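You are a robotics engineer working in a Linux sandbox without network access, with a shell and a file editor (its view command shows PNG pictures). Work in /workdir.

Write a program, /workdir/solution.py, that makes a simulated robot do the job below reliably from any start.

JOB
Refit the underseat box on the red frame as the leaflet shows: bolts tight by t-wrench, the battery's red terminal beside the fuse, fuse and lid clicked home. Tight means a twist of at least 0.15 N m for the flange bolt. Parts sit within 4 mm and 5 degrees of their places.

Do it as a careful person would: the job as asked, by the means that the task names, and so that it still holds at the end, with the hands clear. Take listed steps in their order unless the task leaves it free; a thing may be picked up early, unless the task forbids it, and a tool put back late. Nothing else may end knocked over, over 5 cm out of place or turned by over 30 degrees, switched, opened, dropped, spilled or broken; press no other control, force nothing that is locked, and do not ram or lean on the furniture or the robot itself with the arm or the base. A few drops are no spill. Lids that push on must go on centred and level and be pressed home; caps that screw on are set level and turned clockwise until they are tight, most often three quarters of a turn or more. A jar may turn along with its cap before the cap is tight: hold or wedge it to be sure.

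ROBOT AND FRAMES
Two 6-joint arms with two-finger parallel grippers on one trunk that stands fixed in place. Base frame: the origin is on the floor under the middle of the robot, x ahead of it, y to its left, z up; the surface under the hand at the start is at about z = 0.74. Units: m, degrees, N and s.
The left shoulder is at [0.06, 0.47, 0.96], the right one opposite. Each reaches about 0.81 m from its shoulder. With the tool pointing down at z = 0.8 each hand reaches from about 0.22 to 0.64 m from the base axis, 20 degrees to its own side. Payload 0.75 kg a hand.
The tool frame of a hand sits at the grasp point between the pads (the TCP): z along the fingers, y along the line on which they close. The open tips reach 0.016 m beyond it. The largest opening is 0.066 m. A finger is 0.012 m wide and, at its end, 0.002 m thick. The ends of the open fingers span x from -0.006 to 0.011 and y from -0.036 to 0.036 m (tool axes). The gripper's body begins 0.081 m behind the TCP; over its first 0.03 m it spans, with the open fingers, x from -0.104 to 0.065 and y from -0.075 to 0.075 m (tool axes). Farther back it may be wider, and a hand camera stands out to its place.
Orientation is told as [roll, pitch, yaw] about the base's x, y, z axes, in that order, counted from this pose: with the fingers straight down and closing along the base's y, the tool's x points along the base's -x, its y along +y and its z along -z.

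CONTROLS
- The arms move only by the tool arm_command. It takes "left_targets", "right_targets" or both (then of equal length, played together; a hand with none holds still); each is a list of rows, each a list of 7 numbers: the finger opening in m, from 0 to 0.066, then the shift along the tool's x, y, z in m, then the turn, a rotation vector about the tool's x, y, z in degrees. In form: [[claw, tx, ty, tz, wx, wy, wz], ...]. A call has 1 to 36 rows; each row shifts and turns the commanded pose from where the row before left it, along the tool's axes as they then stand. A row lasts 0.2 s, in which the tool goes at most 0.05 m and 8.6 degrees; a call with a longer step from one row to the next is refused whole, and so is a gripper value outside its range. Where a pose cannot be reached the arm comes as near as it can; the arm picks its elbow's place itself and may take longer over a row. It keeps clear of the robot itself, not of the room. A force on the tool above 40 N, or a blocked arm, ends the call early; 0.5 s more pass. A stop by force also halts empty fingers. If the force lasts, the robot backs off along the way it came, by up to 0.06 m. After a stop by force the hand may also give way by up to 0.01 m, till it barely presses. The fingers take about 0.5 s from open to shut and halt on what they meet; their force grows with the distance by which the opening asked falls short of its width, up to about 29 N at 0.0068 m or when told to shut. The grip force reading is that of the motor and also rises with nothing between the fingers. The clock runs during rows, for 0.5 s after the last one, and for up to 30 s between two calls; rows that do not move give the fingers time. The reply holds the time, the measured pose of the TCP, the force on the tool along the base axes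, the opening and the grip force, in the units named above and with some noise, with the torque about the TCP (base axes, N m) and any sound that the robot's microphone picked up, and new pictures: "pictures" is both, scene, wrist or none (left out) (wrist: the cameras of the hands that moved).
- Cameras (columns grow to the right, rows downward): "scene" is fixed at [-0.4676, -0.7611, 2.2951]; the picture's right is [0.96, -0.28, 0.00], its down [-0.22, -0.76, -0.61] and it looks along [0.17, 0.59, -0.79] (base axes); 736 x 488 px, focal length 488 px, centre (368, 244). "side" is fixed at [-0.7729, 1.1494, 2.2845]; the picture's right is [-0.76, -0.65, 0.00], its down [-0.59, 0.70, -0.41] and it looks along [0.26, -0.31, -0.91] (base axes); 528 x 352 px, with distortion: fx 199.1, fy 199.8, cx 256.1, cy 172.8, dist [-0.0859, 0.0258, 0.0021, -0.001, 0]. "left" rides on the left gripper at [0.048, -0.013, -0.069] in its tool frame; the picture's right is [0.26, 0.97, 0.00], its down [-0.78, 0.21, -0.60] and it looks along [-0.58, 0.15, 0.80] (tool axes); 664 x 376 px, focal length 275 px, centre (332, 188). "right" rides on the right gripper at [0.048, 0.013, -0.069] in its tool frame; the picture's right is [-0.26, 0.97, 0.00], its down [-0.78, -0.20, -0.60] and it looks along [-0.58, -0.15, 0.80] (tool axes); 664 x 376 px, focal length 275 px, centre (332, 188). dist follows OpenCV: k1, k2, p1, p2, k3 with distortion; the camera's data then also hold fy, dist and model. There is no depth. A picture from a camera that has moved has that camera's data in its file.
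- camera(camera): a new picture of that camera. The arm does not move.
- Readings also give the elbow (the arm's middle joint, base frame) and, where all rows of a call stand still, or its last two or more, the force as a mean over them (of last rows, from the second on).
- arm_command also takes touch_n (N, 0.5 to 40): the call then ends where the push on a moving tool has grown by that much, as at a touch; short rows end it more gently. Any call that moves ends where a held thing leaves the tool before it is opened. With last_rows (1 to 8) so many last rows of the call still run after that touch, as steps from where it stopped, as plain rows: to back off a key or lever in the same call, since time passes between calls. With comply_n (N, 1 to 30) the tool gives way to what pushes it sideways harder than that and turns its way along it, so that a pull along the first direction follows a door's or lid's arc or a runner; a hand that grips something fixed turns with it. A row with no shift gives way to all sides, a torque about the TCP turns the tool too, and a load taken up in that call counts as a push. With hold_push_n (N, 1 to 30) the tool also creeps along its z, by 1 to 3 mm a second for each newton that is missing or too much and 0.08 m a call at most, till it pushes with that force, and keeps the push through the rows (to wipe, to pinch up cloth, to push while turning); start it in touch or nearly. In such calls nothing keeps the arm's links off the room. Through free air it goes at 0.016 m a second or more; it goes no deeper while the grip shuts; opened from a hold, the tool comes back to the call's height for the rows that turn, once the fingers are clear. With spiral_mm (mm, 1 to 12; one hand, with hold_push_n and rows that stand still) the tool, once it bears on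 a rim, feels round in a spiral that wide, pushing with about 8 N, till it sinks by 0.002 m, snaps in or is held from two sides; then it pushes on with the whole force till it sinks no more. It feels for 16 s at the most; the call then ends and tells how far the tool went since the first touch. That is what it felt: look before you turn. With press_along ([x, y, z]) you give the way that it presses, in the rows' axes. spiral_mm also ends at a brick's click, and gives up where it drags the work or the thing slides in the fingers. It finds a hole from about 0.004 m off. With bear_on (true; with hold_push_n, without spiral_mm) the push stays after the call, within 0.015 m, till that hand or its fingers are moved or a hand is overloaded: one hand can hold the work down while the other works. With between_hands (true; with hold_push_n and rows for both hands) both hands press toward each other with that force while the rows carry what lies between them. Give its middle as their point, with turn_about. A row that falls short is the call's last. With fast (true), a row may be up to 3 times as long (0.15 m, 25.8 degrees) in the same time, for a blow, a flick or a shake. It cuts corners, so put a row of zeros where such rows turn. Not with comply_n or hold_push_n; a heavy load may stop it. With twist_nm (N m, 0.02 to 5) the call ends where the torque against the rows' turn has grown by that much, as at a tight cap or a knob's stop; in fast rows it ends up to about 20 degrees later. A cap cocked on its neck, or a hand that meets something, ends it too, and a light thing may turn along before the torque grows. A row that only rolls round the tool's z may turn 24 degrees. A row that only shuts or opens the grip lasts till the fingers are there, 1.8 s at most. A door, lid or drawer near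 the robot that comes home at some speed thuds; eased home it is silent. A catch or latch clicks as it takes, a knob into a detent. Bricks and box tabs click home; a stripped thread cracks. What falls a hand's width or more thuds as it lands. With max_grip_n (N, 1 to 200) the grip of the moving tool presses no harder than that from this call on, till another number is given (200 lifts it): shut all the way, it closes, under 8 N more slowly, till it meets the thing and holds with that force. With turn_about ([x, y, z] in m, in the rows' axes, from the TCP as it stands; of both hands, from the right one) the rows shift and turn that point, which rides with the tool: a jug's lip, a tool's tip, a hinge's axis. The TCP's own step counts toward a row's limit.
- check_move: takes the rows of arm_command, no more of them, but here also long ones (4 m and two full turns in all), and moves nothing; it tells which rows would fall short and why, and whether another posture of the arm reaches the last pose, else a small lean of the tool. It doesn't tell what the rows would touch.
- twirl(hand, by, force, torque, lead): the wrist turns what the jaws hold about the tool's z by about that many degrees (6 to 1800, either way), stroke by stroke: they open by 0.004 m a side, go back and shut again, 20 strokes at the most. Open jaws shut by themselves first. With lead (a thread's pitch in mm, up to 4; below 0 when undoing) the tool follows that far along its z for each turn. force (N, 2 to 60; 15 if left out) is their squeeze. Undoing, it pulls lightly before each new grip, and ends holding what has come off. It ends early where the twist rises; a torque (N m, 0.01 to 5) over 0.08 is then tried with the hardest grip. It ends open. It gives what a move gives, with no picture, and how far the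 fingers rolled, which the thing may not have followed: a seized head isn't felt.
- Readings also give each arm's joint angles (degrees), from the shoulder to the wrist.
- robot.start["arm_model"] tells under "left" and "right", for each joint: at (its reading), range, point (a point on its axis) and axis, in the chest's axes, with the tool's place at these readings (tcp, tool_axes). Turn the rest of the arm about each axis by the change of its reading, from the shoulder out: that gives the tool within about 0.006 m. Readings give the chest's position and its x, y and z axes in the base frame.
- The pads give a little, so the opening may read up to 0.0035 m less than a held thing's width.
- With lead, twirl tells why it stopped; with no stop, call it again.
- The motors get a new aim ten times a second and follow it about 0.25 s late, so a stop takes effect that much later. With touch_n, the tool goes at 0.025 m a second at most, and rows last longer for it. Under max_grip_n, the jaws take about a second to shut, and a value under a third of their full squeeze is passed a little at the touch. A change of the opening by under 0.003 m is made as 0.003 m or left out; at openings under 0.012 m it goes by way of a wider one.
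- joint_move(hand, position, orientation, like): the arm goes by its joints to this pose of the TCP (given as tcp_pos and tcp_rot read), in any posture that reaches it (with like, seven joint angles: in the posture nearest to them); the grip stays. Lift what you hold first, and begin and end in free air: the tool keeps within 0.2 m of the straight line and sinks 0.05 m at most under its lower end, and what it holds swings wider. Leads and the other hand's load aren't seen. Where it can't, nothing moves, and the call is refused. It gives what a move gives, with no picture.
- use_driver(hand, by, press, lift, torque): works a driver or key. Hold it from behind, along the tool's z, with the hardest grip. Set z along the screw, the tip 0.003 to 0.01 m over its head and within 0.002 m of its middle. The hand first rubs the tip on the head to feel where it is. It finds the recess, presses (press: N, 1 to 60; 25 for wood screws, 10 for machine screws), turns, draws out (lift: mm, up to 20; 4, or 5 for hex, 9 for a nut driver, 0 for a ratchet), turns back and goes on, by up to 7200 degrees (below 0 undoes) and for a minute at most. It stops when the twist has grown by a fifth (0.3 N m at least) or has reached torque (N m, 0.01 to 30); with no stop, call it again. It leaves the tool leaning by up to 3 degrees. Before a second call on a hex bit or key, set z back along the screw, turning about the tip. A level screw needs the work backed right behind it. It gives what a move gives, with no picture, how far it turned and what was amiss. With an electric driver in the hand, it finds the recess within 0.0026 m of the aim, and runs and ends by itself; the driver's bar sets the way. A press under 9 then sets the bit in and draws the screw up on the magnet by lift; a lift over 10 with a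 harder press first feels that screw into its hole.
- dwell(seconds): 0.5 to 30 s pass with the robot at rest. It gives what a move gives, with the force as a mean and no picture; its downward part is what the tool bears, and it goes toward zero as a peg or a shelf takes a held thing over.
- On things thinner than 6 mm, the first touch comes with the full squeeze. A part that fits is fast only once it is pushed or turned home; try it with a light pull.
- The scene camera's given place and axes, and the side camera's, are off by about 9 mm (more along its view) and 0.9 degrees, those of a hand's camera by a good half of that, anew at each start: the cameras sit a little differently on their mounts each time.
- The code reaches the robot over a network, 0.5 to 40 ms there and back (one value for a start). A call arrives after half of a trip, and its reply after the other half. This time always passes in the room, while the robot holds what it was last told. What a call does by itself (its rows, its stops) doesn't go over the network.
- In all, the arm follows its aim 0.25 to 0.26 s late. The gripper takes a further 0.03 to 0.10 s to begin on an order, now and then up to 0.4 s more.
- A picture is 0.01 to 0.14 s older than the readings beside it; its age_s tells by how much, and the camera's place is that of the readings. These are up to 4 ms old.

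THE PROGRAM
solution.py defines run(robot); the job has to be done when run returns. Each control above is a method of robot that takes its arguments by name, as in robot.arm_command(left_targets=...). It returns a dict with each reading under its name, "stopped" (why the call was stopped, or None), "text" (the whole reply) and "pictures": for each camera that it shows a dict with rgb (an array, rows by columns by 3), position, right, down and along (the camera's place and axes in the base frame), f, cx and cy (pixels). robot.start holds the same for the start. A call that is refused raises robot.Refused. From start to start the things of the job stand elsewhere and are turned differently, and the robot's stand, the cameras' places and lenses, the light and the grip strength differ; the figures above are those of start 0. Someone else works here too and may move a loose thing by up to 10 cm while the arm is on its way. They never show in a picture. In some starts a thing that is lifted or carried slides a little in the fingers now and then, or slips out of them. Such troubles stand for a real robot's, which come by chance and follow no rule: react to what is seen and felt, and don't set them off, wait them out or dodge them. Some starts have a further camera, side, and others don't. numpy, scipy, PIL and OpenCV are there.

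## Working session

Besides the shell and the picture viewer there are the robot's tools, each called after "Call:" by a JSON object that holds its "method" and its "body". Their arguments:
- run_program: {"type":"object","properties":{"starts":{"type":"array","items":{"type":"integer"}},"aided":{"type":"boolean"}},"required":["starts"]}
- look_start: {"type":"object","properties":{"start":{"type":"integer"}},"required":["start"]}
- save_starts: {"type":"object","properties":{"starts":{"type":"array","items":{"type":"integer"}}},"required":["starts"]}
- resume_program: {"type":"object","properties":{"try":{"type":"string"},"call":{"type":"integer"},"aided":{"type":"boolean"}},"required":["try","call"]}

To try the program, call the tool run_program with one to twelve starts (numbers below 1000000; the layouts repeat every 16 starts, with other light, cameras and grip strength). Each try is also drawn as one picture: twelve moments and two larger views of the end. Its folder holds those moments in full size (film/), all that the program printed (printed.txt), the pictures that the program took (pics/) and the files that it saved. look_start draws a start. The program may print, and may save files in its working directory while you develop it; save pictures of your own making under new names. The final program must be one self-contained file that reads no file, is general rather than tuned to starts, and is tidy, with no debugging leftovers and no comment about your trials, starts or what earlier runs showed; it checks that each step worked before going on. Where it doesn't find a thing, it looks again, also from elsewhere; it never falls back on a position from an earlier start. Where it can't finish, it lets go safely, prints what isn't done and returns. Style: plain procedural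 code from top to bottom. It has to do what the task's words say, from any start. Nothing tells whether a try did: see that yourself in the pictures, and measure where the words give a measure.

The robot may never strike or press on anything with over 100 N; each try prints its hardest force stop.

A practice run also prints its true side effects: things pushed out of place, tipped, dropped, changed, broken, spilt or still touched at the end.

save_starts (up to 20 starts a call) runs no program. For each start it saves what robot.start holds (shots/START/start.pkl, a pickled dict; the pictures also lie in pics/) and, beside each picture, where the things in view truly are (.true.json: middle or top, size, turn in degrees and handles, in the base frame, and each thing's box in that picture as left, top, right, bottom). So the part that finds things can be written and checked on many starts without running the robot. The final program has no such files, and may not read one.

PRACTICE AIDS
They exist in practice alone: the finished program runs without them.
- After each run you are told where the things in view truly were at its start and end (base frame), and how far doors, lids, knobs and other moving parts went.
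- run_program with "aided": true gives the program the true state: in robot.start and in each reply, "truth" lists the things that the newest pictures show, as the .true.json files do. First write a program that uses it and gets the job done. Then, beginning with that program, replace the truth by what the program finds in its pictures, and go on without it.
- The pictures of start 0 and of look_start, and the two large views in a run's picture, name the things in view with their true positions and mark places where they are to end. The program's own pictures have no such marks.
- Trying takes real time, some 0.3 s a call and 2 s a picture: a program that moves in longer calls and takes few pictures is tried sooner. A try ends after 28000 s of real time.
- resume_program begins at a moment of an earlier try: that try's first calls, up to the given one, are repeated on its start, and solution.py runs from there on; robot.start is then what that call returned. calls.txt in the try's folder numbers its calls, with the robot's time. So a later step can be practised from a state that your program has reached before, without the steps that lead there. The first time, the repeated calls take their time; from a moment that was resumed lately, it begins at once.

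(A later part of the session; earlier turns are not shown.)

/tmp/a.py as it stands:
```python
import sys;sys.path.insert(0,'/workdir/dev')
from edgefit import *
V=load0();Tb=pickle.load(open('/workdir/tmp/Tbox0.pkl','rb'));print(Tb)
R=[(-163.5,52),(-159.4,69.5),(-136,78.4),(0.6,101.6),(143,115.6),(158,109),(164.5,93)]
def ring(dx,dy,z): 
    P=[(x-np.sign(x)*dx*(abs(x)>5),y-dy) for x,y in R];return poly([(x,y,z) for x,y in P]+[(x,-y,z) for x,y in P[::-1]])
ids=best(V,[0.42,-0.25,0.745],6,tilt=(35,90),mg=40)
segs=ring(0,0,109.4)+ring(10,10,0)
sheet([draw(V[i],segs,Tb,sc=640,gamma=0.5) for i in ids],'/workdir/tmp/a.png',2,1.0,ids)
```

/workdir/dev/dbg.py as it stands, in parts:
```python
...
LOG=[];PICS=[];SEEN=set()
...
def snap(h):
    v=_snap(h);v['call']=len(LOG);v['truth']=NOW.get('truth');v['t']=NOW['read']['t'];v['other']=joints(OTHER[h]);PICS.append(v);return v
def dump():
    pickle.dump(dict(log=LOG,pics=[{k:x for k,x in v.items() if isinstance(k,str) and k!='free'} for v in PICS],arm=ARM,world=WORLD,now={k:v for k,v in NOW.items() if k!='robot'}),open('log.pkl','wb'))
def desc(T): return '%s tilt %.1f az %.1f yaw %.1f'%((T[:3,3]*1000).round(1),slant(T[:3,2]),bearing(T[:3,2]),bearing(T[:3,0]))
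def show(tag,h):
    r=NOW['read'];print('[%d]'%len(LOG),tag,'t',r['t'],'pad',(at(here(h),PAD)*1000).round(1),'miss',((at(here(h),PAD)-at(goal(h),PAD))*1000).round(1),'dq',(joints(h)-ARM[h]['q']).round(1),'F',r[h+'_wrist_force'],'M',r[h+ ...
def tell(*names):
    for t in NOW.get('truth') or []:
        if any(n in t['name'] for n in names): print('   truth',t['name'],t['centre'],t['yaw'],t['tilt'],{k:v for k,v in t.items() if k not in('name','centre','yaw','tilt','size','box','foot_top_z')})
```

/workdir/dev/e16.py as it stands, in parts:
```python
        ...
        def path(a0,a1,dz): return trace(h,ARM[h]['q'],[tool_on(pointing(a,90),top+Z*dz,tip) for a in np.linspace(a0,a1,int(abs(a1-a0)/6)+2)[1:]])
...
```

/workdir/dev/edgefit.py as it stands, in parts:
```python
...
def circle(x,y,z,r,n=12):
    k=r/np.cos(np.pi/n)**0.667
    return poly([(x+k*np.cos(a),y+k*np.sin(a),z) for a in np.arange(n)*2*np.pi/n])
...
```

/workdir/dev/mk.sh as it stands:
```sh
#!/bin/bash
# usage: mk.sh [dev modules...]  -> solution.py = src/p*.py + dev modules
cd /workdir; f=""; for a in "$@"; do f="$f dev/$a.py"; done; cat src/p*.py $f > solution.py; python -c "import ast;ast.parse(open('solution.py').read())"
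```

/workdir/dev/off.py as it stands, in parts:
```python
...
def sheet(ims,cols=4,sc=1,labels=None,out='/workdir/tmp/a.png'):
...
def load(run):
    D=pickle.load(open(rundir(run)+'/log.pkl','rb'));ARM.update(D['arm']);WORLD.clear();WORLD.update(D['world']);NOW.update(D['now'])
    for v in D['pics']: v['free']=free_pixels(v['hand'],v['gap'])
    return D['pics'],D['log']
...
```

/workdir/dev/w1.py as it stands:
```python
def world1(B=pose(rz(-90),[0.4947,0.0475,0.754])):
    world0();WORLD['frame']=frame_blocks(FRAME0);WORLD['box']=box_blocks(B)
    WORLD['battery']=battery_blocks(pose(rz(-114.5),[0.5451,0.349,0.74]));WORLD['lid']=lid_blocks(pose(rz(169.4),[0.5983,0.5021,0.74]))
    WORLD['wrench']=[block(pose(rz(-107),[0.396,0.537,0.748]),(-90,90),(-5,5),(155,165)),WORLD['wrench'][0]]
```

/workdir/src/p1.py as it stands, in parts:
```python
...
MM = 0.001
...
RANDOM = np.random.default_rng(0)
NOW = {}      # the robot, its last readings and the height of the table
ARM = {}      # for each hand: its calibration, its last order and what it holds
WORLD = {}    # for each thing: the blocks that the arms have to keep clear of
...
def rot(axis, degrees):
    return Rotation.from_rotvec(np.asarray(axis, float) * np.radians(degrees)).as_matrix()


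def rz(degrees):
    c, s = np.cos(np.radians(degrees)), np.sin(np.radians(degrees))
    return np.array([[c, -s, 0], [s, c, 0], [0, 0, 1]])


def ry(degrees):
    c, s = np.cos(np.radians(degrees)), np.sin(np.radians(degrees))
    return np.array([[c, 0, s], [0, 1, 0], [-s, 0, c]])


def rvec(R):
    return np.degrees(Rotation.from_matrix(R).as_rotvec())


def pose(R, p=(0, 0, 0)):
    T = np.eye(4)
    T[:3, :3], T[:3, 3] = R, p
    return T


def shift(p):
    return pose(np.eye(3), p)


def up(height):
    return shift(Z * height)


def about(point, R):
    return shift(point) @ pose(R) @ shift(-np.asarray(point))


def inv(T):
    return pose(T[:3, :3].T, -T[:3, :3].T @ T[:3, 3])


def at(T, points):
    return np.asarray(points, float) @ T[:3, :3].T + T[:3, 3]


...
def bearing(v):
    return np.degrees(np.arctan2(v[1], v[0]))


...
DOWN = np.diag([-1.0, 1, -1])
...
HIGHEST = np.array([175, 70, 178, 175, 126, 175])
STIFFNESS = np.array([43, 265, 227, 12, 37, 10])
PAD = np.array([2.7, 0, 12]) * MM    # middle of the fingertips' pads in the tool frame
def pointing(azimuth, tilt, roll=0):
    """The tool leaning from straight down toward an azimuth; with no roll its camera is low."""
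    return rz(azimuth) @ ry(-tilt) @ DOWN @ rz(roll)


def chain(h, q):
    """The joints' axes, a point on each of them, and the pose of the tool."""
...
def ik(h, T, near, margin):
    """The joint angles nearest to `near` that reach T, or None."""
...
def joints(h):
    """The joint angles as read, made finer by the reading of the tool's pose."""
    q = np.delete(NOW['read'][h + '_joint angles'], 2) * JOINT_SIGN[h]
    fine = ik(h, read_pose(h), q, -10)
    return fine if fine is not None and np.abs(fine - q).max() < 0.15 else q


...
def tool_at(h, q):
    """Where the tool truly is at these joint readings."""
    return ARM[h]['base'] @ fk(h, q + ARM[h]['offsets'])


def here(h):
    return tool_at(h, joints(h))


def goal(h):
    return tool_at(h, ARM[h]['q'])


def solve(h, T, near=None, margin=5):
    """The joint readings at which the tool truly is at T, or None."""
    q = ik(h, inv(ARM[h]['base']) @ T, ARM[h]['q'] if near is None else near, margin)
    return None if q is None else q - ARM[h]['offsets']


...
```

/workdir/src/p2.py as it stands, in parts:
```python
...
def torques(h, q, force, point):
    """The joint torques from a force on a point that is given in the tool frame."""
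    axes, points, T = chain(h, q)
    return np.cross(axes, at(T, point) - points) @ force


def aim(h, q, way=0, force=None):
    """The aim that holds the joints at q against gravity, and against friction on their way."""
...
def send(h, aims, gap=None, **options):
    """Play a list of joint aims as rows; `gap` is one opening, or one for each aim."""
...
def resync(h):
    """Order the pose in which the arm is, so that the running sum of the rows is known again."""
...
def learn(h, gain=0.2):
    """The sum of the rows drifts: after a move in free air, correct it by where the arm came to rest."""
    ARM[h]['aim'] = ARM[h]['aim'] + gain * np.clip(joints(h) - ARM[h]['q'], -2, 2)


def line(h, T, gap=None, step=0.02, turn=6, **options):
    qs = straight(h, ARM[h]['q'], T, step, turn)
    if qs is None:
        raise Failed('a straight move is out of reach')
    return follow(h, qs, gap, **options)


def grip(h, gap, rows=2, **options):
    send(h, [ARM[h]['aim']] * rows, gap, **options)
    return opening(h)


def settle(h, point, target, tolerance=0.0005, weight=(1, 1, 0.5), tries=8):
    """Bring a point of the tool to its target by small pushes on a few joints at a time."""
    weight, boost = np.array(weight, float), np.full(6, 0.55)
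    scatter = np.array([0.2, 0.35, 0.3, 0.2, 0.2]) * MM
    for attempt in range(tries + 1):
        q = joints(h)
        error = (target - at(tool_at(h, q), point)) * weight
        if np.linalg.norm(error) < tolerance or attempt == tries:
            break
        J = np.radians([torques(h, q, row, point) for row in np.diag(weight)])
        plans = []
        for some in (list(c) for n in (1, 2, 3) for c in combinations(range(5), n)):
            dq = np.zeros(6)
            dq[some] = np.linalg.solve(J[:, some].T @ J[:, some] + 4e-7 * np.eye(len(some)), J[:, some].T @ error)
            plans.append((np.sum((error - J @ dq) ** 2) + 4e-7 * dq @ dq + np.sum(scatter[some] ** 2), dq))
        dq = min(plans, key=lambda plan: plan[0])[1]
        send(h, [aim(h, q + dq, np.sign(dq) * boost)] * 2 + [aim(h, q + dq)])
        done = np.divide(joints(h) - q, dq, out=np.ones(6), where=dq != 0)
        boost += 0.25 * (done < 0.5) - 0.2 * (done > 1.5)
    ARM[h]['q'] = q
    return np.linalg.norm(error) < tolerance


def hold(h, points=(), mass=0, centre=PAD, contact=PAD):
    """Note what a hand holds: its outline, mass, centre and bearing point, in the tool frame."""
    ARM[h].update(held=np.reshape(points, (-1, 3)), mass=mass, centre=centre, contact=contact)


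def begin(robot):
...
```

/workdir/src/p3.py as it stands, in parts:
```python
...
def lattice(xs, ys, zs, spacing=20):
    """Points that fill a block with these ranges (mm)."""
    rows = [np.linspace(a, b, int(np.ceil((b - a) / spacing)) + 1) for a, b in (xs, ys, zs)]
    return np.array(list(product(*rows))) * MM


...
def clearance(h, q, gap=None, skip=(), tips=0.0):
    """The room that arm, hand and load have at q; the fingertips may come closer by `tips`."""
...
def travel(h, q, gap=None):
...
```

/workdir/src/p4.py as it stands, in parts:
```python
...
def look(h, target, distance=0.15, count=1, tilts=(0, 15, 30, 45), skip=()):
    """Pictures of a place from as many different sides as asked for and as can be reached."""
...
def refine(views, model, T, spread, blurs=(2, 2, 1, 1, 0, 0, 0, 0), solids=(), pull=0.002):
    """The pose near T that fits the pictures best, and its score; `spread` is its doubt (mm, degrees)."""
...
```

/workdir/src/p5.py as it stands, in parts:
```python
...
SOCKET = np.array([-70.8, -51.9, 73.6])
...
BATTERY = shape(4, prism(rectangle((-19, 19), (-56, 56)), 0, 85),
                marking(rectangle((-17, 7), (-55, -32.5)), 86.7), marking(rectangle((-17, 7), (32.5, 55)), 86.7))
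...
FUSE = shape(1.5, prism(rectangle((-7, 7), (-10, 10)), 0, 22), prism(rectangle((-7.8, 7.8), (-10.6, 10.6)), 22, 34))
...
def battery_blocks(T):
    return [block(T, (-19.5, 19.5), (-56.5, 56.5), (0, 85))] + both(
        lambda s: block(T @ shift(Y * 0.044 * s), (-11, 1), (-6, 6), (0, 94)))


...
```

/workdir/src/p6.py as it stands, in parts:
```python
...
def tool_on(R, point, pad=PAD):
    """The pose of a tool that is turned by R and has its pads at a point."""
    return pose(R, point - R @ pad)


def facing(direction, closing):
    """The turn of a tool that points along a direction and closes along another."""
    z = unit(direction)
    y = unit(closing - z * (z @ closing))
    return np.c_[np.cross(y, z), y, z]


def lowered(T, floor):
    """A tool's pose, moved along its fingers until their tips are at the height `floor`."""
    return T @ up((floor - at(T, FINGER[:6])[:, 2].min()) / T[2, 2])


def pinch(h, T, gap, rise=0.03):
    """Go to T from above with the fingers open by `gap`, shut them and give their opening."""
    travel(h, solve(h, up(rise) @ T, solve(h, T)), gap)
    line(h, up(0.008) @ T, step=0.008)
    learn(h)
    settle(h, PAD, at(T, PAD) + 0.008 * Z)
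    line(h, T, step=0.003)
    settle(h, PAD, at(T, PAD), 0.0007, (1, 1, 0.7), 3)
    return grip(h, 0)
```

View /workdir/tmp/a.png

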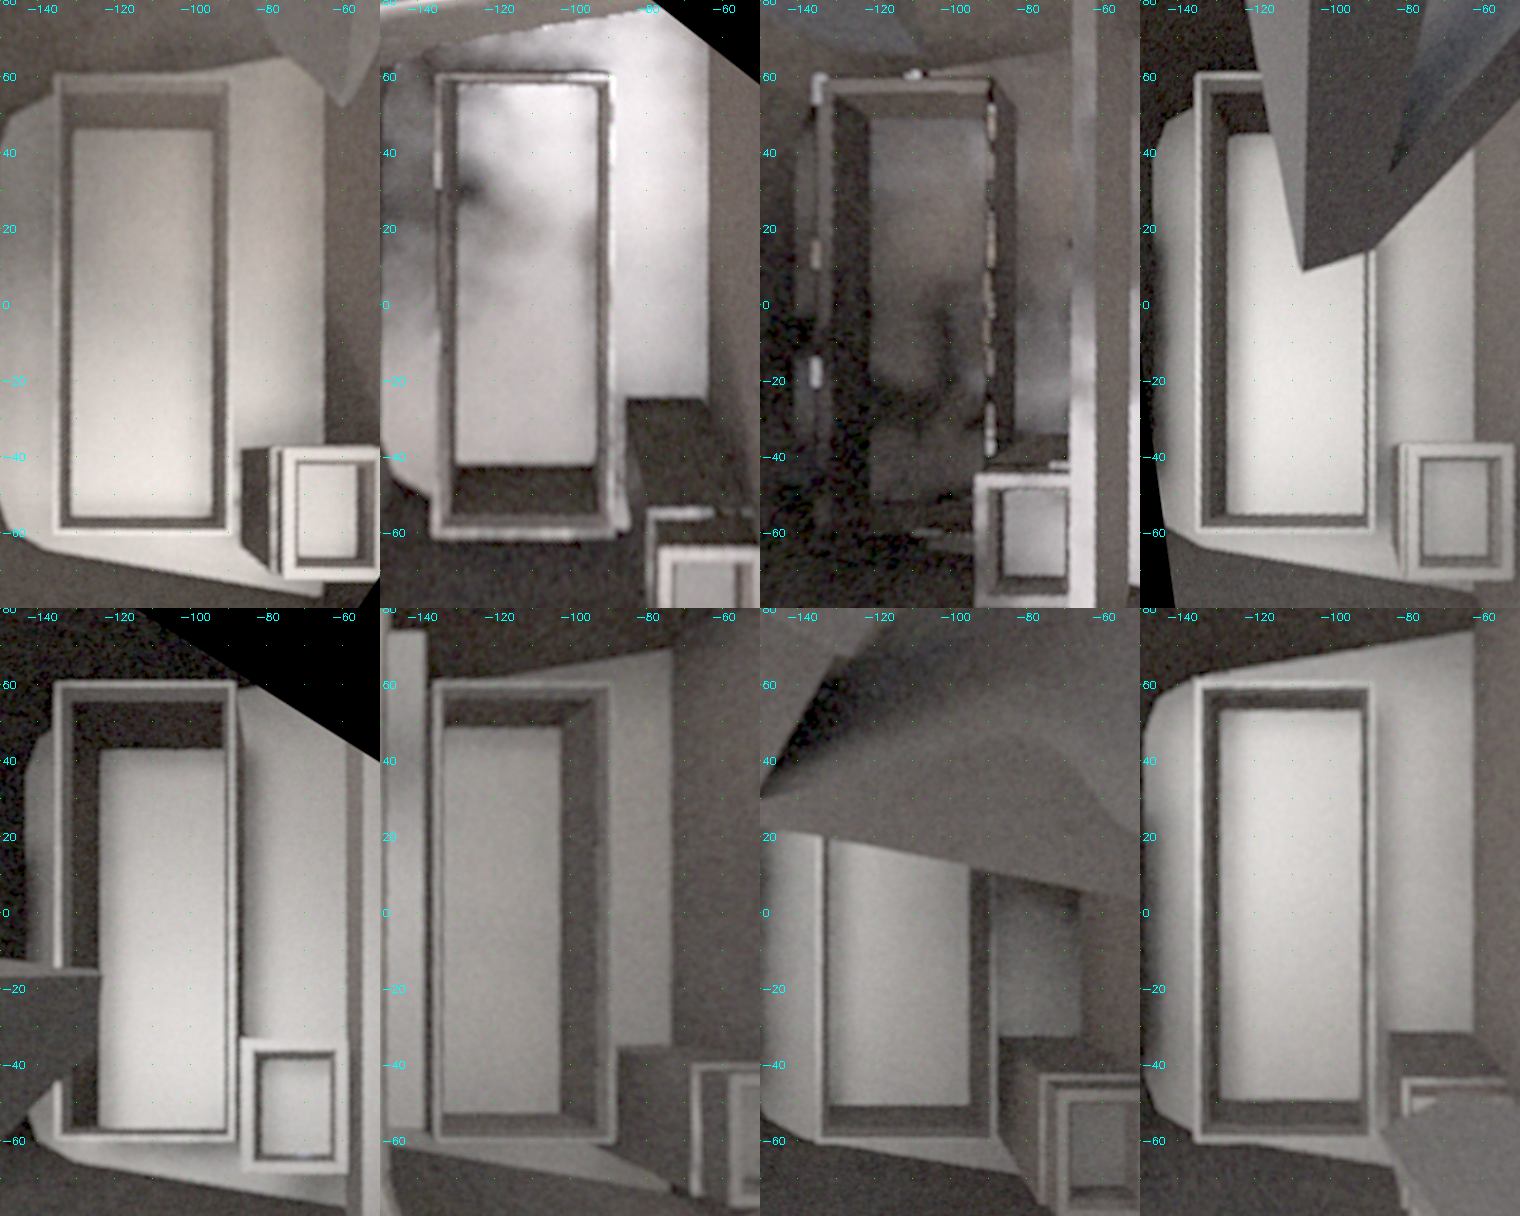

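```bash
cd /workdir; python - <<'EOF'
s=open('src/p2.py').read()
a=s.index('def settle(');b=s.index('def hold(')
s=s[:a]+'''def settle(h, T, point=PAD, tolerance=0.0005, lever=0.012, tries=8):
    """Bring the tool to T by small pushes on a few joints at a time. What counts is the place of
    `point`, its height less than the rest, and the turn as it shows on an arm of length `lever`."""
    weight, boost = np.array([1, 1, 0.5]), np.full(6, 0.55)
    scatter = np.array([0.2, 0.35, 0.3, 0.2, 0.2, 0.1]) * MM
    for attempt in range(tries + 1):
        q = joints(h)
        now = tool_at(h, q)
        error = np.r_[(at(T, point) - at(now, point)) * weight, lever * np.radians(rvec((T @ inv(now))[:3, :3]))]
        if np.linalg.norm(error) < tolerance or attempt == tries:
            break
        J = np.radians(np.r_[[torques(h, q, row, point) for row in np.diag(weight)], lever * chain(h, q)[0].T])
        plans = []
        for some in (list(c) for n in range(1, 6) for c in combinations(range(6), n)):
            dq = np.zeros(6)
            dq[some] = np.linalg.solve(J[:, some].T @ J[:, some] + 1e-7 * np.eye(len(some)), J[:, some].T @ error)
            plans.append((np.sum((error - J @ dq) ** 2) + 1e-7 * dq @ dq + np.sum(scatter[some] ** 2), dq))
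        dq = min(plans, key=lambda plan: plan[0])[1]
        send(h, [aim(h, q + dq, np.sign(dq) * boost)] * 2 + [aim(h, q + dq)])
        done = np.divide(joints(h) - q, dq, out=np.ones(6), where=dq != 0)
        boost += 0.25 * (done < 0.5) - 0.2 * (done > 1.5)
    ARM[h]['q'] = q
    return np.linalg.norm(error) < tolerance


'''+s[b:]
open('src/p2.py','w').write(s)
s=open('src/p6.py').read()
s=s.replace("settle(h, PAD, at(T, PAD) + 0.008 * Z)","settle(h, up(0.008) @ T)").replace("settle(h, PAD, at(T, PAD), 0.0007, (1, 1, 0.7), 3)","settle(h, T, tolerance=0.0007, tries=3)")
open('src/p6.py','w').write(s)
EOF
cat >> dev/dbg.py <<'EOF'
_settle=settle
def settle(h,T,point=PAD,*a,**k):
    n=len(LOG);r=_settle(h,T,point,*a,**k)
    print('   settle',r,len(LOG)-n,((at(here(h),point)-at(T,point))*1000).round(1),rvec((here(h)@inv(T))[:3,:3]).round(1));return r
EOF
cat > dev/e19.py <<'EOF'
def run(robot):
    begin(robot);BX=pose(rz(-90.2),[0.4956,0.0463,0.7538]);world1(BX)
    try:
        h='left';ARM[h]['gap']=0;del WORLD['battery']
        P=BX@shift([-0.1119,0,0.0044])
        I=inv(inv(P)@tool_on(pointing(0,35,180),at(P,[0,0,0.085-0.016])))
        def st(tag):
            show(tag,h);print('    thing',desc(inv(P)@here(h)@I));snap(h);tell('slim')
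        v=snap(h);F,s=refine([v],BATTERY,v['tool']@I,[2,2,2,3,3,3]);I=inv(v['tool'])@F
        hold(h,at(I,lattice((-19,19),(-56,56),(0,85))),0.45,at(I,[0,0,0.042]),at(I,[0,0,0]));resync(h)
        T=P@inv(I)
        line(h,up(0.036)@T,step=0.01);learn(h);st('pre')
        settle(h,up(0.034)@T,I[:3,3],0.0007,0.04)
        for i in range(len(LOG)-8,len(LOG)):
            if 'left_tcp_pos' in LOG[i][2]: print(LOG[i][2]['left_joint angles'])
        st('hover')
        line(h,up(0.02)@T,step=0.004);st('in')
        line(h,up(0.0)@T,step=0.004);st('down')
        hold(h);grip(h,0.044);st('open');line(h,up(0.07)@goal(h),step=0.008);st('out')
    finally: dump()
EOF
dev/mk.sh dbg c1 w0 w1 e19; sed -n '524,528p' runs/028_start0/calls.txt
```

```text
524 644.7 s arm_command
525 644.8 s camera
526 650.5 s arm_command
527 650.5 s camera
528 655.4 s arm_command
```

Call:
{"method": "resume_program", "body": {"try": "028_start0", "call": 526, "aided": true}}

```text
start 0: the program ran to its end; ended at 673 s after 23 calls; force stops 0; side effects: none; picture: runs/029_start0/film.png
truly, at the start (base frame, m): underseat box middle [0.55, -0.319, 0.795], turned -29.0 degrees; slim battery middle [0.544, 0.352, 0.787], turned -114.0 degrees; flange bolt middle [0.442, 0.474, 0.747], turned -140.0 degrees; flange bolt middle [0.388, 0.484, 0.755], turned -108.0 degrees; flange bolt middle [0.429, 0.415, 0.747], turned 37.0 degrees; fuse block middle [0.307, 0.223, 0.748], turned -166.0 degrees; battery lid middle [0.597, 0.506, 0.749], turned 169.0 degrees; short t-wrench middle [0.395, 0.54, 0.83], turned 0.0 degrees; leaflet middle [0.794, 0.387, 0.873], turned -88.0 degrees
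truly, at the end (base frame, m): underseat box middle [0.496, 0.05, 0.809], turned -90.0 degrees; slim battery middle [0.498, 0.161, 0.819], turned -90.0 degrees; fuse block middle [0.307, 0.223, 0.748], turned -166.0 degrees; battery lid middle [0.597, 0.506, 0.749], turned 169.0 degrees; spray can middle [0.243, -0.661, 1.037], turned 177.0 degrees; coolant bottle middle [0.382, -0.657, 1.059], turned 176.0 degrees; motor oil bottle middle [0.094, -0.655, 1.059], turned -180.0 degrees; leaflet middle [0.794, 0.387, 0.873], turned -88.0 degrees; motor oil bottle middle [-0.044, -0.655, 1.059], turned 177.0 degrees; short t-wrench middle [0.395, 0.54, 0.83], turned -107.0 degrees
[5] pre t 655.7 pad [499.2 157.4 865.4] miss [ 2.6 -0.8  1.8] dq [-0.1  0.1 -0.1  1.5  0.1 -0.1] F [-0.2, 1.2, -6.4] M [-0.07, -0.06, -0.17] gap 0.0388 28.8
    thing [-0.   3.7 37.8] tilt 1.2 az -53.2 yaw -0.9
   truth slim battery [0.499, 0.161, 0.843] -91.0 1 {}
   settle False 8 [ 2.4 -0.4  2.1] [ 0.1 -0.8 -0.5]
[44.9, 27.5, 0.0, 95.3, 137.0, -37.6, 72.0]
[44.9, 27.6, 0.0, 95.3, 137.3, -37.7, 72.1]
[44.9, 27.6, 0.0, 95.3, 137.3, -37.4, 71.9]
[44.9, 27.6, 0.0, 95.8, 137.2, -37.2, 71.9]
[44.9, 27.6, 0.0, 95.8, 136.8, -37.3, 72.4]
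[44.9, 27.6, 0.0, 95.7, 136.4, -37.1, 72.6]
[44.9, 27.5, 0.0, 95.7, 136.6, -37.1, 72.7]
[44.9, 27.5, 0.0, 95.7, 136.9, -37.1, 72.5]
[14] hover t 664.8 pad [498.  157.6 863.8] miss [0. 0. 0.] dq [0. 0. 0. 0. 0. 0.] F [-0.1, 0.1, -5.4] M [-0.16, 0.05, -0.05] gap 0.0388 29.3
    thing [ 0.4  2.4 36.1] tilt 0.9 az -80.4 yaw -0.5
   truth slim battery [0.498, 0.161, 0.84] -91.0 1 {}
[16] in t 666.8 pad [499.4 157.  854.3] miss [ 2.8 -1.2  6.6] dq [-0.1 -0.5 -0.1  1.2 -0.  -0.1] F [-3.9, 5.1, -3.3] M [-0.31, -0.32, -0.23] gap 0.0388 28.8
    thing [ 0.9  4.2 26.6] tilt 1.2 az -76.4 yaw -0.7
   truth slim battery [0.501, 0.16, 0.831] -91.0 4 {}
[18] down t 668.9 pad [498.2 155.5 845.7] miss [ 1.6 -2.7 18.1] dq [-0.4 -1.8 -0.3  0.5 -1.2  0.4] F [-15.7, 7.6, 14.0] M [0.74, 0.12, 0.6] gap 0.0388 29.1
    thing [ 2.6  3.4 18.1] tilt 1.5 az -89.3 yaw -0.4
   truth slim battery [0.502, 0.16, 0.825] -90.0 13 {}
[20] open t 670.0 pad [501.3 156.2 841.2] miss [ 4.7 -2.  13.5] dq [ 0.1 -1.2 -0.3  0.6 -0.   0.4] F [-5.2, 3.5, 2.9] M [0.22, 0.12, 0.21] gap 0.0437 0.0
    thing [ 2.6  6.4 13.5] tilt 1.5 az -108.3 yaw -0.6
   truth slim battery [0.498, 0.161, 0.819] -90.0 17 {}
[22] out t 672.8 pad [495.7 158.5 895.3] miss [-1.   0.3 -2.3] dq [ 0.1  0.2  0.  -0.6 -0.   0.4] F [-1.6, 2.0, -4.4] M [-0.15, -0.18, -0.22] gap 0.0437 0.0
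    thing [-0.3 -1.6 67.7] tilt 0.5 az 90.0 yaw 0.0
   truth slim battery [0.498, 0.161, 0.819] -90.0 17 {}
```

```bash
cd /workdir; cat > tmp/t1.py <<'EOF'
import sys;sys.path.insert(0,'/workdir/dev')
from off import *
rows=[]
for run in (19,21,23,25,26,27,28,29):
    V,L=load(run);cmd={};n={}
    for i,(c,kw,r) in enumerate(L):
        if c=='joint_move':
            h=kw['hand'];cmd[h]=pose(Rotation.from_euler('xyz',kw['orientation'],degrees=True).as_matrix()@DOWN,kw['position']);n[h]=0
        elif c=='arm_command':
            h='left' if 'left_targets' in kw else 'right'
            for row in kw[h+'_targets']: cmd[h]=cmd[h]@pose(rot(row[4:],1),row[1:4])
            n[h]+=1
        else: continue
        if r['stopped']: continue
        NOW['read']=r;q=joints(h);a=ik(h,cmd[h],q,-5)
        if a is None or abs(q[4])<20: continue
        axes,pts,T=chain(h,q);tau=np.cross(axes,T[:3,3]-pts)@r[h+'_wrist_force']+axes@r[h+'_ft_torque']
        hold(h);sag=q-aim(h,q)
        rows.append(np.r_[run,n[h],q-a-sag,tau,sag])
R=np.array(rows);print(len(R))
for j in range(6):
    x=R[:,8+j];y=R[:,2+j]
    A=np.c_[x,R[:,14+j],np.ones(len(x))];c=np.linalg.lstsq(A,y,rcond=None)[0]
    big=np.abs(x)>np.percentile(np.abs(x),90)
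    print(j+1,'K',57.3/c[0],'sag factor',c[1].round(3),'const',c[2].round(3),'res',(y-A@c).std().round(3),'range',x.min().round(2),x.max().round(2),'Kbig',57.3*(x[big]@x[big])/(x[big]@y[big]))
m=R[:,0]==29
print(np.c_[R[m][:,[1,5,11,17]]])
EOF
time OMP_NUM_THREADS=1 python tmp/t1.py
```

```text
271
1 K 511.12158730868174 sag factor 0.0 const 0.013 res 0.167 range -2.49 1.62 Kbig 581.7464613867947
2 K 328.6328678955462 sag factor -0.489 const 0.357 res 0.283 range -7.54 4.33 Kbig 312.6038246344892
3 K 345.5434514047109 sag factor -0.128 const -0.082 res 0.271 range -3.84 4.78 Kbig 482.0533452315181
4 K -442.7975674270731 sag factor 1.171 const -0.094 res 0.389 range -1.04 1.37 Kbig -288.86550151768677
5 K 1335.0552383035424 sag factor 0.291 const -0.0 res 0.3 range -2.56 2.41 Kbig 493.2002604934998
6 K 30.452977124849888 sag factor 0.0 const 0.079 res 0.278 range -0.15 0.22 Kbig 25.833473971797208
[[ 0.     -0.1629 -0.1727 -0.1189]
 [ 0.      0.      0.0534 -0.0008]
 [ 0.     -0.5663 -0.5914 -0.122 ]
 [ 1.     -0.0591 -0.343  -0.1022]
 [ 2.     -0.5848 -0.2553 -0.1021]
 [ 3.     -0.4188 -0.6304 -0.1016]
 [ 4.     -0.945  -0.4975 -0.1007]
 [ 5.     -0.7768 -0.6988 -0.1001]
 [ 6.     -0.6137 -0.6326 -0.1011]
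 [ 7.     -0.0211 -0.1863 -0.1017]
 [ 8.     -0.3154 -0.4896 -0.101 ]
 [ 9.     -0.5069 -0.4754 -0.1007]
 [10.      0.0314 -0.3163 -0.0995]
 [11.     -0.6571 -0.3182 -0.099 ]
 [12.     -0.479  -0.2658 -0.0956]
 [13.     -0.311  -0.2575 -0.1041]]
real	0m0.949s
user	0m0.690s
sys	0m0.175s
```

```bash
cd /workdir; cat >> tmp/t1.py <<'EOF'
im=np.full((660,1500,3),255,np.uint8)
cols={19:(255,0,0),21:(0,160,0),23:(0,0,255),25:(200,200,0),26:(255,0,255),27:(0,200,200),28:(0,0,0),29:(255,128,0)}
for j in range(6):
    x=R[:,8+j];y=R[:,2+j];ox,oy=250+500*(j%3),165+330*(j//3);sx=230/np.abs(x).max();sy=150/2.5
    cv2.line(im,(ox-240,oy),(ox+240,oy),(150,150,150));cv2.line(im,(ox,oy-150),(ox,oy+150),(150,150,150))
    for k in(-2,-1,1,2): cv2.line(im,(ox-5,oy-k*60),(ox+5,oy-k*60),(0,0,0))
    cv2.putText(im,'J%d max %.2f'%(j+1,np.abs(x).max()),(ox-230,oy-140),0,0.5,(0,0,0))
    for a,b,r in zip(x,y,R[:,0]): cv2.circle(im,(int(ox+a*sx),int(oy-b*sy)),2,cols[int(r)],-1)
sheet([im],1)
EOF
OMP_NUM_THREADS=1 python tmp/t1.py >/dev/null
```

```text
(no output)
```

View /workdir/tmp/a.png

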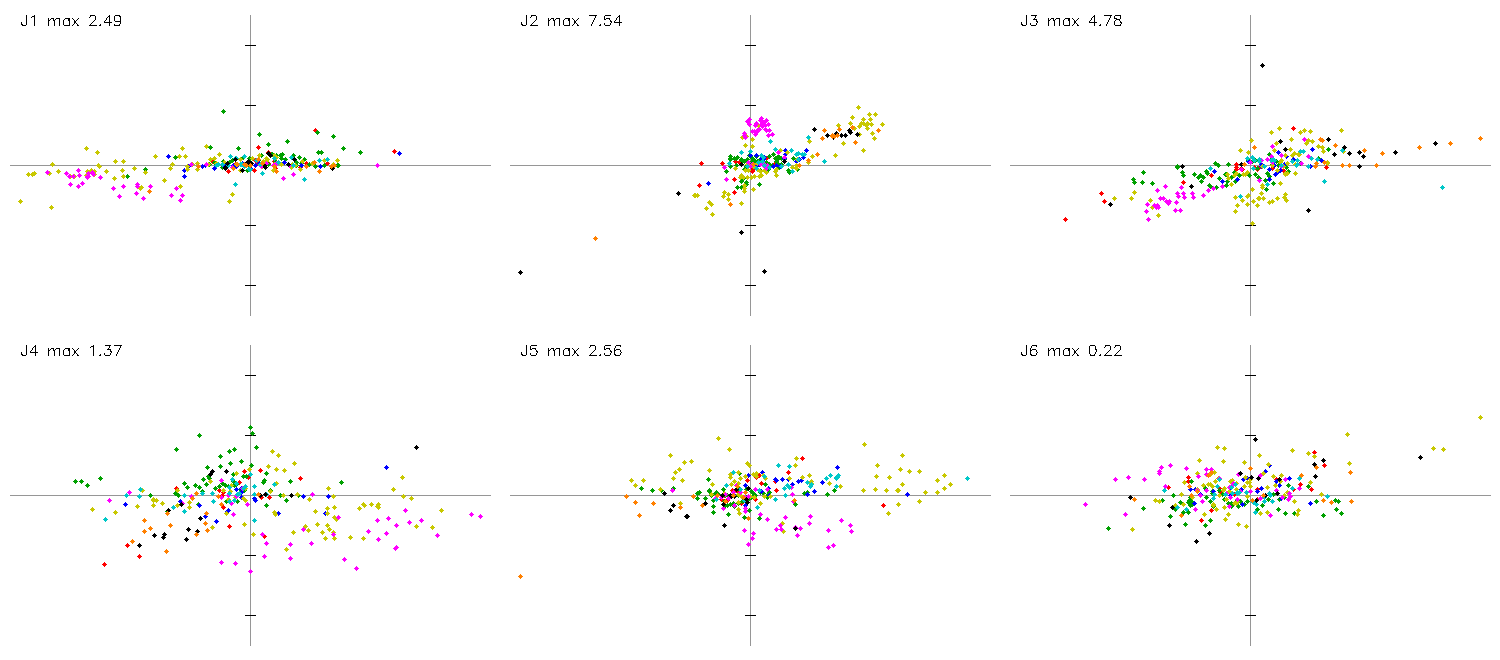

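```bash
cd /workdir; sed -i 's/STIFFNESS = np.array(\[43, 265, 227, 12, 37, 10\])/STIFFNESS = np.array([300, 250, 250, 65, 110, 10])/' src/p1.py; python - <<'EOF'
s=open('src/p2.py').read()
s=s.replace('''        send(h, [aim(h, q + dq, np.sign(dq) * boost)] * 2 + [aim(h, q + dq)])
        done = np.divide(joints(h) - q, dq, out=np.ones(6), where=dq != 0)
        boost += 0.25 * (done < 0.5) - 0.2 * (done > 1.5)
''','''        ARM[h]['q'] = q + dq
        send(h, [aim(h, q + dq, np.sign(dq) * boost)] * 2 + [aim(h, q + dq)])
        done = np.divide(joints(h) - q, dq, out=np.ones(6), where=dq != 0)
        boost += TUNE[1] * (0.25 * (done < 0.5) - 0.2 * (done > 1.5))
        learn(h, TUNE[0])
''').replace("np.full(6, 0.55)","np.full(6, TUNE[2])")
open('src/p2.py','w').write(s)
EOF
cat > dev/e20.py <<'EOF'
TUNE=[0,1,0.55]
def run(robot):
    begin(robot);BX=pose(rz(-90.2),[0.4956,0.0463,0.7538]);world1(BX)
    try:
        h='left';ARM[h]['gap']=0;del WORLD['battery']
        P=BX@shift([-0.1119,0,0.0044])
        I=inv(inv(P)@tool_on(pointing(0,35,180),at(P,[0,0,0.085-0.016])))
        hold(h,at(I,lattice((-19,19),(-56,56),(0,85))),0.45,at(I,[0,0,0.042]),at(I,[0,0,0]));resync(h)
        T=P@inv(I);res={}
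        for i in range(10):
          D=shift(RANDOM.uniform(-1,1,3)*[0.04,0.04,0.0])@about(P[:3,3],rz(RANDOM.uniform(-30,30)))
          for tune in([0,1,0.55],[0.5,1,0.55],[0.5,0,0.7],[0.8,0,0.6],[0.3,0.5,0.7]):
            TUNE[:]=tune
            line(h,up(0.2)@D@T);line(h,up(0.15)@D@T,step=0.01);learn(h)
            e0=(at(here(h),I[:3,3])-at(goal(h),I[:3,3]))*1000;dq=joints(h)-ARM[h]['q']
            n=len(LOG);ok=_settle(h,up(0.148)@D@T,I[:3,3],0.0007,0.04);n=len(LOG)-n
            line(h,up(0.138)@D@T,step=0.004);e=(at(here(h),I[:3,3])-at(goal(h),I[:3,3]))*1000
            res.setdefault(str(tune),[]).append([ok,n,np.hypot(*e0[:2]),np.hypot(*e[:2]),abs(e[2])])
          print(dq.round(1),e0.round(1))
        for k,v in res.items(): print(k,np.mean(v,0),np.max(v,0))
    finally: dump()
EOF
dev/mk.sh dbg c1 w0 w1 e20
```

```text
(no output)
```

Call:
{"method": "resume_program", "body": {"try": "028_start0", "call": 526, "aided": true}}

```text
start 0: the program crashed; ended at 763 s after 82 calls; force stops 0; side effects: slim battery is still touched; picture: runs/030_start0/film.png
truly, at the start (base frame, m): underseat box middle [0.55, -0.319, 0.795], turned -29.0 degrees; slim battery middle [0.544, 0.352, 0.787], turned -114.0 degrees; flange bolt middle [0.442, 0.474, 0.747], turned -140.0 degrees; flange bolt middle [0.388, 0.484, 0.755], turned -108.0 degrees; flange bolt middle [0.429, 0.415, 0.747], turned 37.0 degrees; fuse block middle [0.307, 0.223, 0.748], turned -166.0 degrees; battery lid middle [0.597, 0.506, 0.749], turned 169.0 degrees; short t-wrench middle [0.395, 0.54, 0.83], turned 0.0 degrees; leaflet middle [0.794, 0.387, 0.873], turned -88.0 degrees
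truly, at the end (base frame, m): underseat box middle [0.496, 0.05, 0.809], turned -90.0 degrees; slim battery middle [0.521, 0.195, 0.943], turned -76.0 degrees; fuse block middle [0.307, 0.223, 0.748], turned -166.0 degrees; battery lid middle [0.597, 0.506, 0.749], turned 169.0 degrees; spray can middle [0.243, -0.661, 1.037], turned 177.0 degrees; coolant bottle middle [0.382, -0.657, 1.059], turned 176.0 degrees; motor oil bottle middle [0.094, -0.655, 1.059], turned -180.0 degrees; leaflet middle [0.794, 0.387, 0.873], turned -88.0 degrees; short t-wrench middle [0.395, 0.54, 0.83], turned -107.0 degrees; motor oil bottle middle [-0.044, -0.655, 1.059], turned 177.0 degrees
[ 0.   0.3 -0.3 -0.3 -0.1  0.2] [ 0.2 -0.6 -1.6]
[-0.  -0.1 -0.  -0.1 -0.1  0. ] [-0.4 -0.3  0.9]
Traceback (most recent call last):
  File "solution.py", line 875, in run
    line(h,up(0.2)@D@T);line(h,up(0.15)@D@T,step=0.01);learn(h)
    ~~~~^^^^^^^^^^^^^^^
  File "solution.py", line 304, in line
    raise Failed('a straight move is out of reach')
<run_path>.Failed: a straight move is out of reach
```

```bash
cd /workdir; sed -i 's/for i in range(10):/for i in range(12):/; s/^          for tune in/          if solve(h,up(0.2)@D@T) is None or abs(solve(h,up(0.2)@D@T)[4])<20: continue\n          travel(h,solve(h,up(0.2)@D@T))\n          for tune in/' dev/e20.py; dev/mk.sh dbg c1 w0 w1 e20; wc -l src/*
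```

```text
  220 src/p1.py
  134 src/p2.py
  132 src/p3.py
  210 src/p4.py
   68 src/p5.py
   54 src/p6.py
  818 total
```

Call:
{"method": "resume_program", "body": {"try": "028_start0", "call": 526, "aided": true}}

```text
start 0: the program ran to its end; ended at 1259 s after 424 calls; force stops 0; side effects: slim battery is still touched; picture: runs/031_start0/film.png
truly, at the start (base frame, m): underseat box middle [0.55, -0.319, 0.795], turned -29.0 degrees; slim battery middle [0.544, 0.352, 0.787], turned -114.0 degrees; flange bolt middle [0.442, 0.474, 0.747], turned -140.0 degrees; flange bolt middle [0.388, 0.484, 0.755], turned -108.0 degrees; flange bolt middle [0.429, 0.415, 0.747], turned 37.0 degrees; fuse block middle [0.307, 0.223, 0.748], turned -166.0 degrees; battery lid middle [0.597, 0.506, 0.749], turned 169.0 degrees; short t-wrench middle [0.395, 0.54, 0.83], turned 0.0 degrees; leaflet middle [0.794, 0.387, 0.873], turned -88.0 degrees
truly, at the end (base frame, m): underseat box middle [0.496, 0.05, 0.809], turned -90.0 degrees; slim battery middle [0.495, 0.135, 0.942], turned -92.0 degrees; fuse block middle [0.307, 0.223, 0.748], turned -166.0 degrees; battery lid middle [0.597, 0.506, 0.749], turned 169.0 degrees; spray can middle [0.243, -0.661, 1.037], turned 177.0 degrees; coolant bottle middle [0.382, -0.657, 1.059], turned 176.0 degrees; motor oil bottle middle [0.094, -0.655, 1.059], turned -180.0 degrees; motor oil bottle middle [-0.044, -0.655, 1.059], turned 177.0 degrees; leaflet middle [0.794, 0.387, 0.873], turned -88.0 degrees; short t-wrench middle [0.395, 0.54, 0.83], turned -107.0 degrees
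[-0.   0.2 -0.1  0.3 -0.1 -0.3] [ 0.7 -0.  -0.9]
[ 0.1  0.2 -0.  -0.2 -0.1  0.1] [ 0.4 -0.2 -1.5]
[ 0.  -0.2  0.4  0.2 -0.2 -0.3] [-0.2  1.  -0.5]
[-0.1  0.1  0.   0.7  0.2 -0.7] [-0.3  1.2 -1.1]
[ 0.  -0.1  0.2 -0.1 -0.3  0.1] [ 0.  -0.4 -0.1]
[ 0.   0.2 -0.1  0.  -0.1 -0. ] [ 0.4 -0.4 -1.1]
[-0.   0.1  0.1  0.2  0.2  0.3] [-0.5  1.4 -0.7]
[ 0.1  0.1 -0.   0.1  0.1  0. ] [ 0.3  0.9 -1. ]
[-0.   0.1 -0.1  0.   0.1 -0. ] [-0.   0.1 -0.6]
[-0.1  0.1  0.2  0.1 -0.1 -0. ] [-0.7  0.1 -1.5]
[ 0.   0.1 -0.1 -0.1  0.3  0.1] [-0.5  0.8 -0.7]
[-0.1  0.1 -0.1 -0.2  0.2  0.2] [-0.9 -0.3 -0.9]
[0, 1, 0.55] [0.667 4.5   0.943 1.175 0.576] [1.    8.    1.561 2.063 1.537]
[0.5, 1, 0.55] [0.833 5.583 1.255 1.238 1.259] [1.    8.    2.207 2.209 1.921]
[0.5, 0, 0.7] [0.917 3.667 1.149 1.161 1.107] [1.    8.    2.063 1.922 2.731]
[0.8, 0, 0.6] [1.    3.333 1.316 1.041 1.156] [1.    8.    3.942 2.293 2.541]
[0.3, 0.5, 0.7] [1.    1.917 0.796 1.202 1.108] [1.    4.    1.495 1.857 2.035]
```

```bash
cd /workdir; python - <<'EOF'
s=open('src/p2.py').read()
s=s.replace("boost += TUNE[1] * (0.25 * (done < 0.5) - 0.2 * (done > 1.5))","boost += 0.12 * (done < 0.5) - 0.1 * (done > 1.5)").replace("learn(h, TUNE[0])","learn(h, 0.3)").replace("TUNE[2]","0.7")
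open('src/p2.py','w').write(s)
EOF
cat > dev/e21.py <<'EOF'
def run(robot):
    begin(robot);BX=pose(rz(-90.2),[0.4956,0.0463,0.7538]);world1(BX)
    try:
        h='left';ARM[h]['gap']=0;del WORLD['battery']
        P=BX@shift([-0.1119,0,0.0044])
        I=inv(inv(P)@tool_on(pointing(0,35,180),at(P,[0,0,0.085-0.016])))
        def st(tag,n='slim'):
            show(tag,h);print('    thing',desc(inv(P)@here(h)@I));snap(h);tell(n)
        v=snap(h);F,s=refine([v],BATTERY,v['tool']@I,[2,2,2,3,3,3]);I=inv(v['tool'])@F
        hold(h,at(I,lattice((-19,19),(-56,56),(0,85))),0.45,at(I,[0,0,0.042]),at(I,[0,0,0]));resync(h)
        T=P@inv(I)
        line(h,up(0.036)@T,step=0.01);learn(h)
        settle(h,up(0.033)@T,I[:3,3],0.0007,0.04)
        line(h,up(0.024)@T,step=0.003);st('in')
        line(h,up(0.0)@T,step=0.004);st('down')
        hold(h);grip(h,0.044);st('open');line(h,up(0.07)@goal(h),step=0.008);st('out')
        WORLD['battery']=battery_blocks(P)
        c=np.array([0.308,0.22,0.748]);del WORLD['fuse']
        V=look(h,c,0.12,2)
        F0=pose(rz(13.7)@ry(87),[0.2908,0.217,0.747])
        F,s=refine(V,FUSE,F0,[2,2,0.5,1,1,4]);F2,s2=refine(V,FUSE,about(c,rz(180))@F,[2,2,0.5,1,1,4]);print(desc(F),s,s2)
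        T=lowered(tool_on(facing(-Z,F[:3,1]),at(F,[0,0,0.019])),0.742)
        if solve(h,T) is None: T=T@pose(rz(180))
        print('gap',pinch(h,T,0.034));I=inv(here(h))@F;line(h,up(0.04)@T);st('up','fuse')
        S=pose(rz(100-13.7)@F[:3,:3],[0.305,0.02,F[2,3]]);T=S@inv(I)
        travel(h,solve(h,up(0.03)@T));line(h,T,step=0.005);grip(h,0.034);line(h,up(0.04)@T,step=0.01);st('laid','fuse')
        F,s=refine([PICS[-1]],FUSE,S,[2,2,0.5,1,1,4]);print(desc(F),s)
        T=tool_on(pointing(bearing(-F[:3,2]),47,0),at(F,[0,0,0.028]));q=solve(h,T);print(q,clearance(h,q,0.034,tips=0.005))
        print('gap',pinch(h,T,0.034));I=inv(here(h))@F;line(h,up(0.04)@T);st('up','fuse')
        v=PICS[-1];F,s=refine([v],FUSE,v['tool']@I,[1,1,1,3,3,3]);print(desc(inv(I)@inv(v['tool'])@F),s)
        hold(h,at(I,lattice((-7,7),(-10,10),(0,34))))
        for yaw in(0,180):
            P=BX@pose(rz(yaw),SOCKET*MM);T=P@inv(I);q=solve(h,T);print(yaw,desc(T),q)
            if q is not None and T[1,2]<0: break
        print([round(1000*clearance(h,solve(h,up(-d)@T),0.026,('load',)),1) for d in(0,0.005,0.01,0.015,0.02)])
        travel(h,solve(h,up(0.045)@T));look('right',P[:3,3]+0.02*Z,0.17,1,tilts=(30,45),skip=('box',))
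        line(h,up(0.004)@T,step=0.008);learn(h);settle(h,up(0.003)@T,I[:3,3],0.0005);st('hover','fuse');snap('right')
        line(h,up(-0.005)@T,step=0.003);st('in5','fuse');snap('right')
        line(h,up(-0.012)@T,step=0.003);st('in12','fuse');snap('right')
        hold(h);grip(h,0.027);st('open','fuse');line(h,up(0.04)@goal(h),step=0.008);st('out','fuse');snap('right')
    finally: dump()
EOF
dev/mk.sh dbg c1 w0 w1 e21
```

```text
(no output)
```

Call:
{"method": "resume_program", "body": {"try": "028_start0", "call": 526, "aided": true}}

```text
start 0: the program ran to its end; ended at 745 s after 65 calls; force stops 0; side effects: none; picture: runs/032_start0/film.png
truly, at the start (base frame, m): underseat box middle [0.55, -0.319, 0.795], turned -29.0 degrees; slim battery middle [0.544, 0.352, 0.787], turned -114.0 degrees; flange bolt middle [0.442, 0.474, 0.747], turned -140.0 degrees; flange bolt middle [0.388, 0.484, 0.755], turned -108.0 degrees; flange bolt middle [0.429, 0.415, 0.747], turned 37.0 degrees; fuse block middle [0.307, 0.223, 0.748], turned -166.0 degrees; battery lid middle [0.597, 0.506, 0.749], turned 169.0 degrees; short t-wrench middle [0.395, 0.54, 0.83], turned 0.0 degrees; leaflet middle [0.794, 0.387, 0.873], turned -88.0 degrees
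truly, at the end (base frame, m): underseat box middle [0.496, 0.05, 0.809], turned -90.0 degrees; slim battery middle [0.496, 0.161, 0.805], turned -90.0 degrees; fuse block middle [0.293, 0.164, 0.748], turned 130.0 degrees; battery lid middle [0.597, 0.506, 0.749], turned 169.0 degrees; short t-wrench middle [0.395, 0.54, 0.83], turned -107.0 degrees; leaflet middle [0.794, 0.387, 0.873], turned -88.0 degrees
ing [ -58.2 -206.7   27.3] tilt 86.7 az 107.1 yaw 109.2
   truth fuse block [0.293, 0.164, 0.748] 130.0 87 {}
[33] laid t 700.0 pad [300.6  38.6 784.5] miss [ 0.2  0.1 -1.8] dq [ 0.   0.3 -0.1  0.1 -0.   0.1] F [-0.4, 1.6, -2.8] M [-0.22, -0.12, 0.0] gap 0.0339 0.1
    thing [ 138.8 -190.3   27.2] tilt 86.6 az -166.8 yaw -167.2
   truth fuse block [0.293, 0.164, 0.748] 130.0 87 {}
[308.1  26.5 747.6] tilt 86.5 az 102.0 yaw 99.6 0.027827280074633115
[-51.654  35.155 121.556  45.438 -26.786 -21.365] 0.00808471153158474
   settle True 2 [-0.2  0.   0.3] [ 0.3 -0.1  0.2]
   settle False 3 [1.4 0.1 0.2] [ 0.1 -0.3  0.5]
gap 0.0
[45] up t 722.5 pad [303.2  52.  788.2] miss [ 0.9 -1.9 -1.1] dq [-0.2  0.4 -0.4 -0.8  0.1  0.9] F [3.7, -3.9, -3.3] M [-0.11, -0.01, -0.15] gap 0.0 22.8
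    thing [ 133.8 -188.    27.8] tilt 86.5 az -168.1 yaw -168.2
   truth fuse block [0.293, 0.164, 0.748] 130.0 87 {}
[-0.5 -0.3 -0.8] tilt 2.2 az 99.2 yaw -0.1 0.08321541878528849
0 [442.8 127.6 862.2] tilt 140.6 az -90.9 yaw -90.3 [-29.296  29.302  96.609 130.101 -45.058  96.155]
[np.float64(2.4), np.float64(-1.0), np.float64(-0.9), np.float64(-0.8), np.float64(-1.2)]
   settle True 2 [ 0.4 -0.3  0.1] [ 0.5 -0.3  0.3]
[52] hover t 738.8 pad [442.9 117.3 857.8] miss [0. 0. 0.] dq [0. 0. 0. 0. 0. 0.] F [-4.0, 2.4, 0.0] M [-0.01, -0.19, 0.17] gap 0.0 23.1
    thing [0.3 0.4 3.1] tilt 0.6 az -26.3 yaw 0.4
   truth fuse block [0.293, 0.164, 0.748] 130.0 87 {}
[55] in5 t 740.4 pad [442.8 115.9 850.2] miss [ 0.2 -1.9  0.5] dq [-0.2  0.1 -0.2  0.1  0.1  0. ] F [0.6, -1.6, -0.8] M [-0.05, -0.21, 0.25] gap 0.0 22.3
    thing [ 2.   0.3 -4.5] tilt 0.3 az -95.6 yaw -0.2
   truth fuse block [0.293, 0.164, 0.748] 130.0 87 {}
[58] in12 t 741.9 pad [441.8 116.5 842.7] miss [-0.8 -1.4 -0. ] dq [-0.1  0.1 -0.1 -0.2 -0.1  0.4] F [1.1, -0.4, -0.9] M [0.02, 0.04, -0.09] gap 0.0 22.5
    thing [  1.5  -0.8 -12. ] tilt 0.2 az -137.4 yaw -0.4
   truth fuse block [0.293, 0.164, 0.748] 130.0 87 {}
[61] open t 743.1 pad [451.6 120.2 847. ] miss [9.  2.3 4.4] dq [ 0.8 -0.  -0.6 -0.7  0.3  0. ] F [5.8, -2.1, 0.7] M [0.05, 0.06, 0.04] gap 0.0262 0.1
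    thing [-2.   9.2 -7.6] tilt 0.9 az -145.8 yaw 1.3
   truth fuse block [0.293, 0.164, 0.748] 130.0 87 {}
[63] out t 745.3 pad [440.3 117.  879.2] miss [-2.3 -0.8 -3.5] dq [-0.2  0.2  0.3 -0.1  0.2  0.1] F [-2.5, 0.7, -2.8] M [-0.08, -0.04, 0.08] gap 0.0269 0.0
    thing [ 0.7 -2.4 24.5] tilt 0.3 az 48.1 yaw -0.1
   truth fuse block [0.293, 0.164, 0.748] 130.0 87 {}
```

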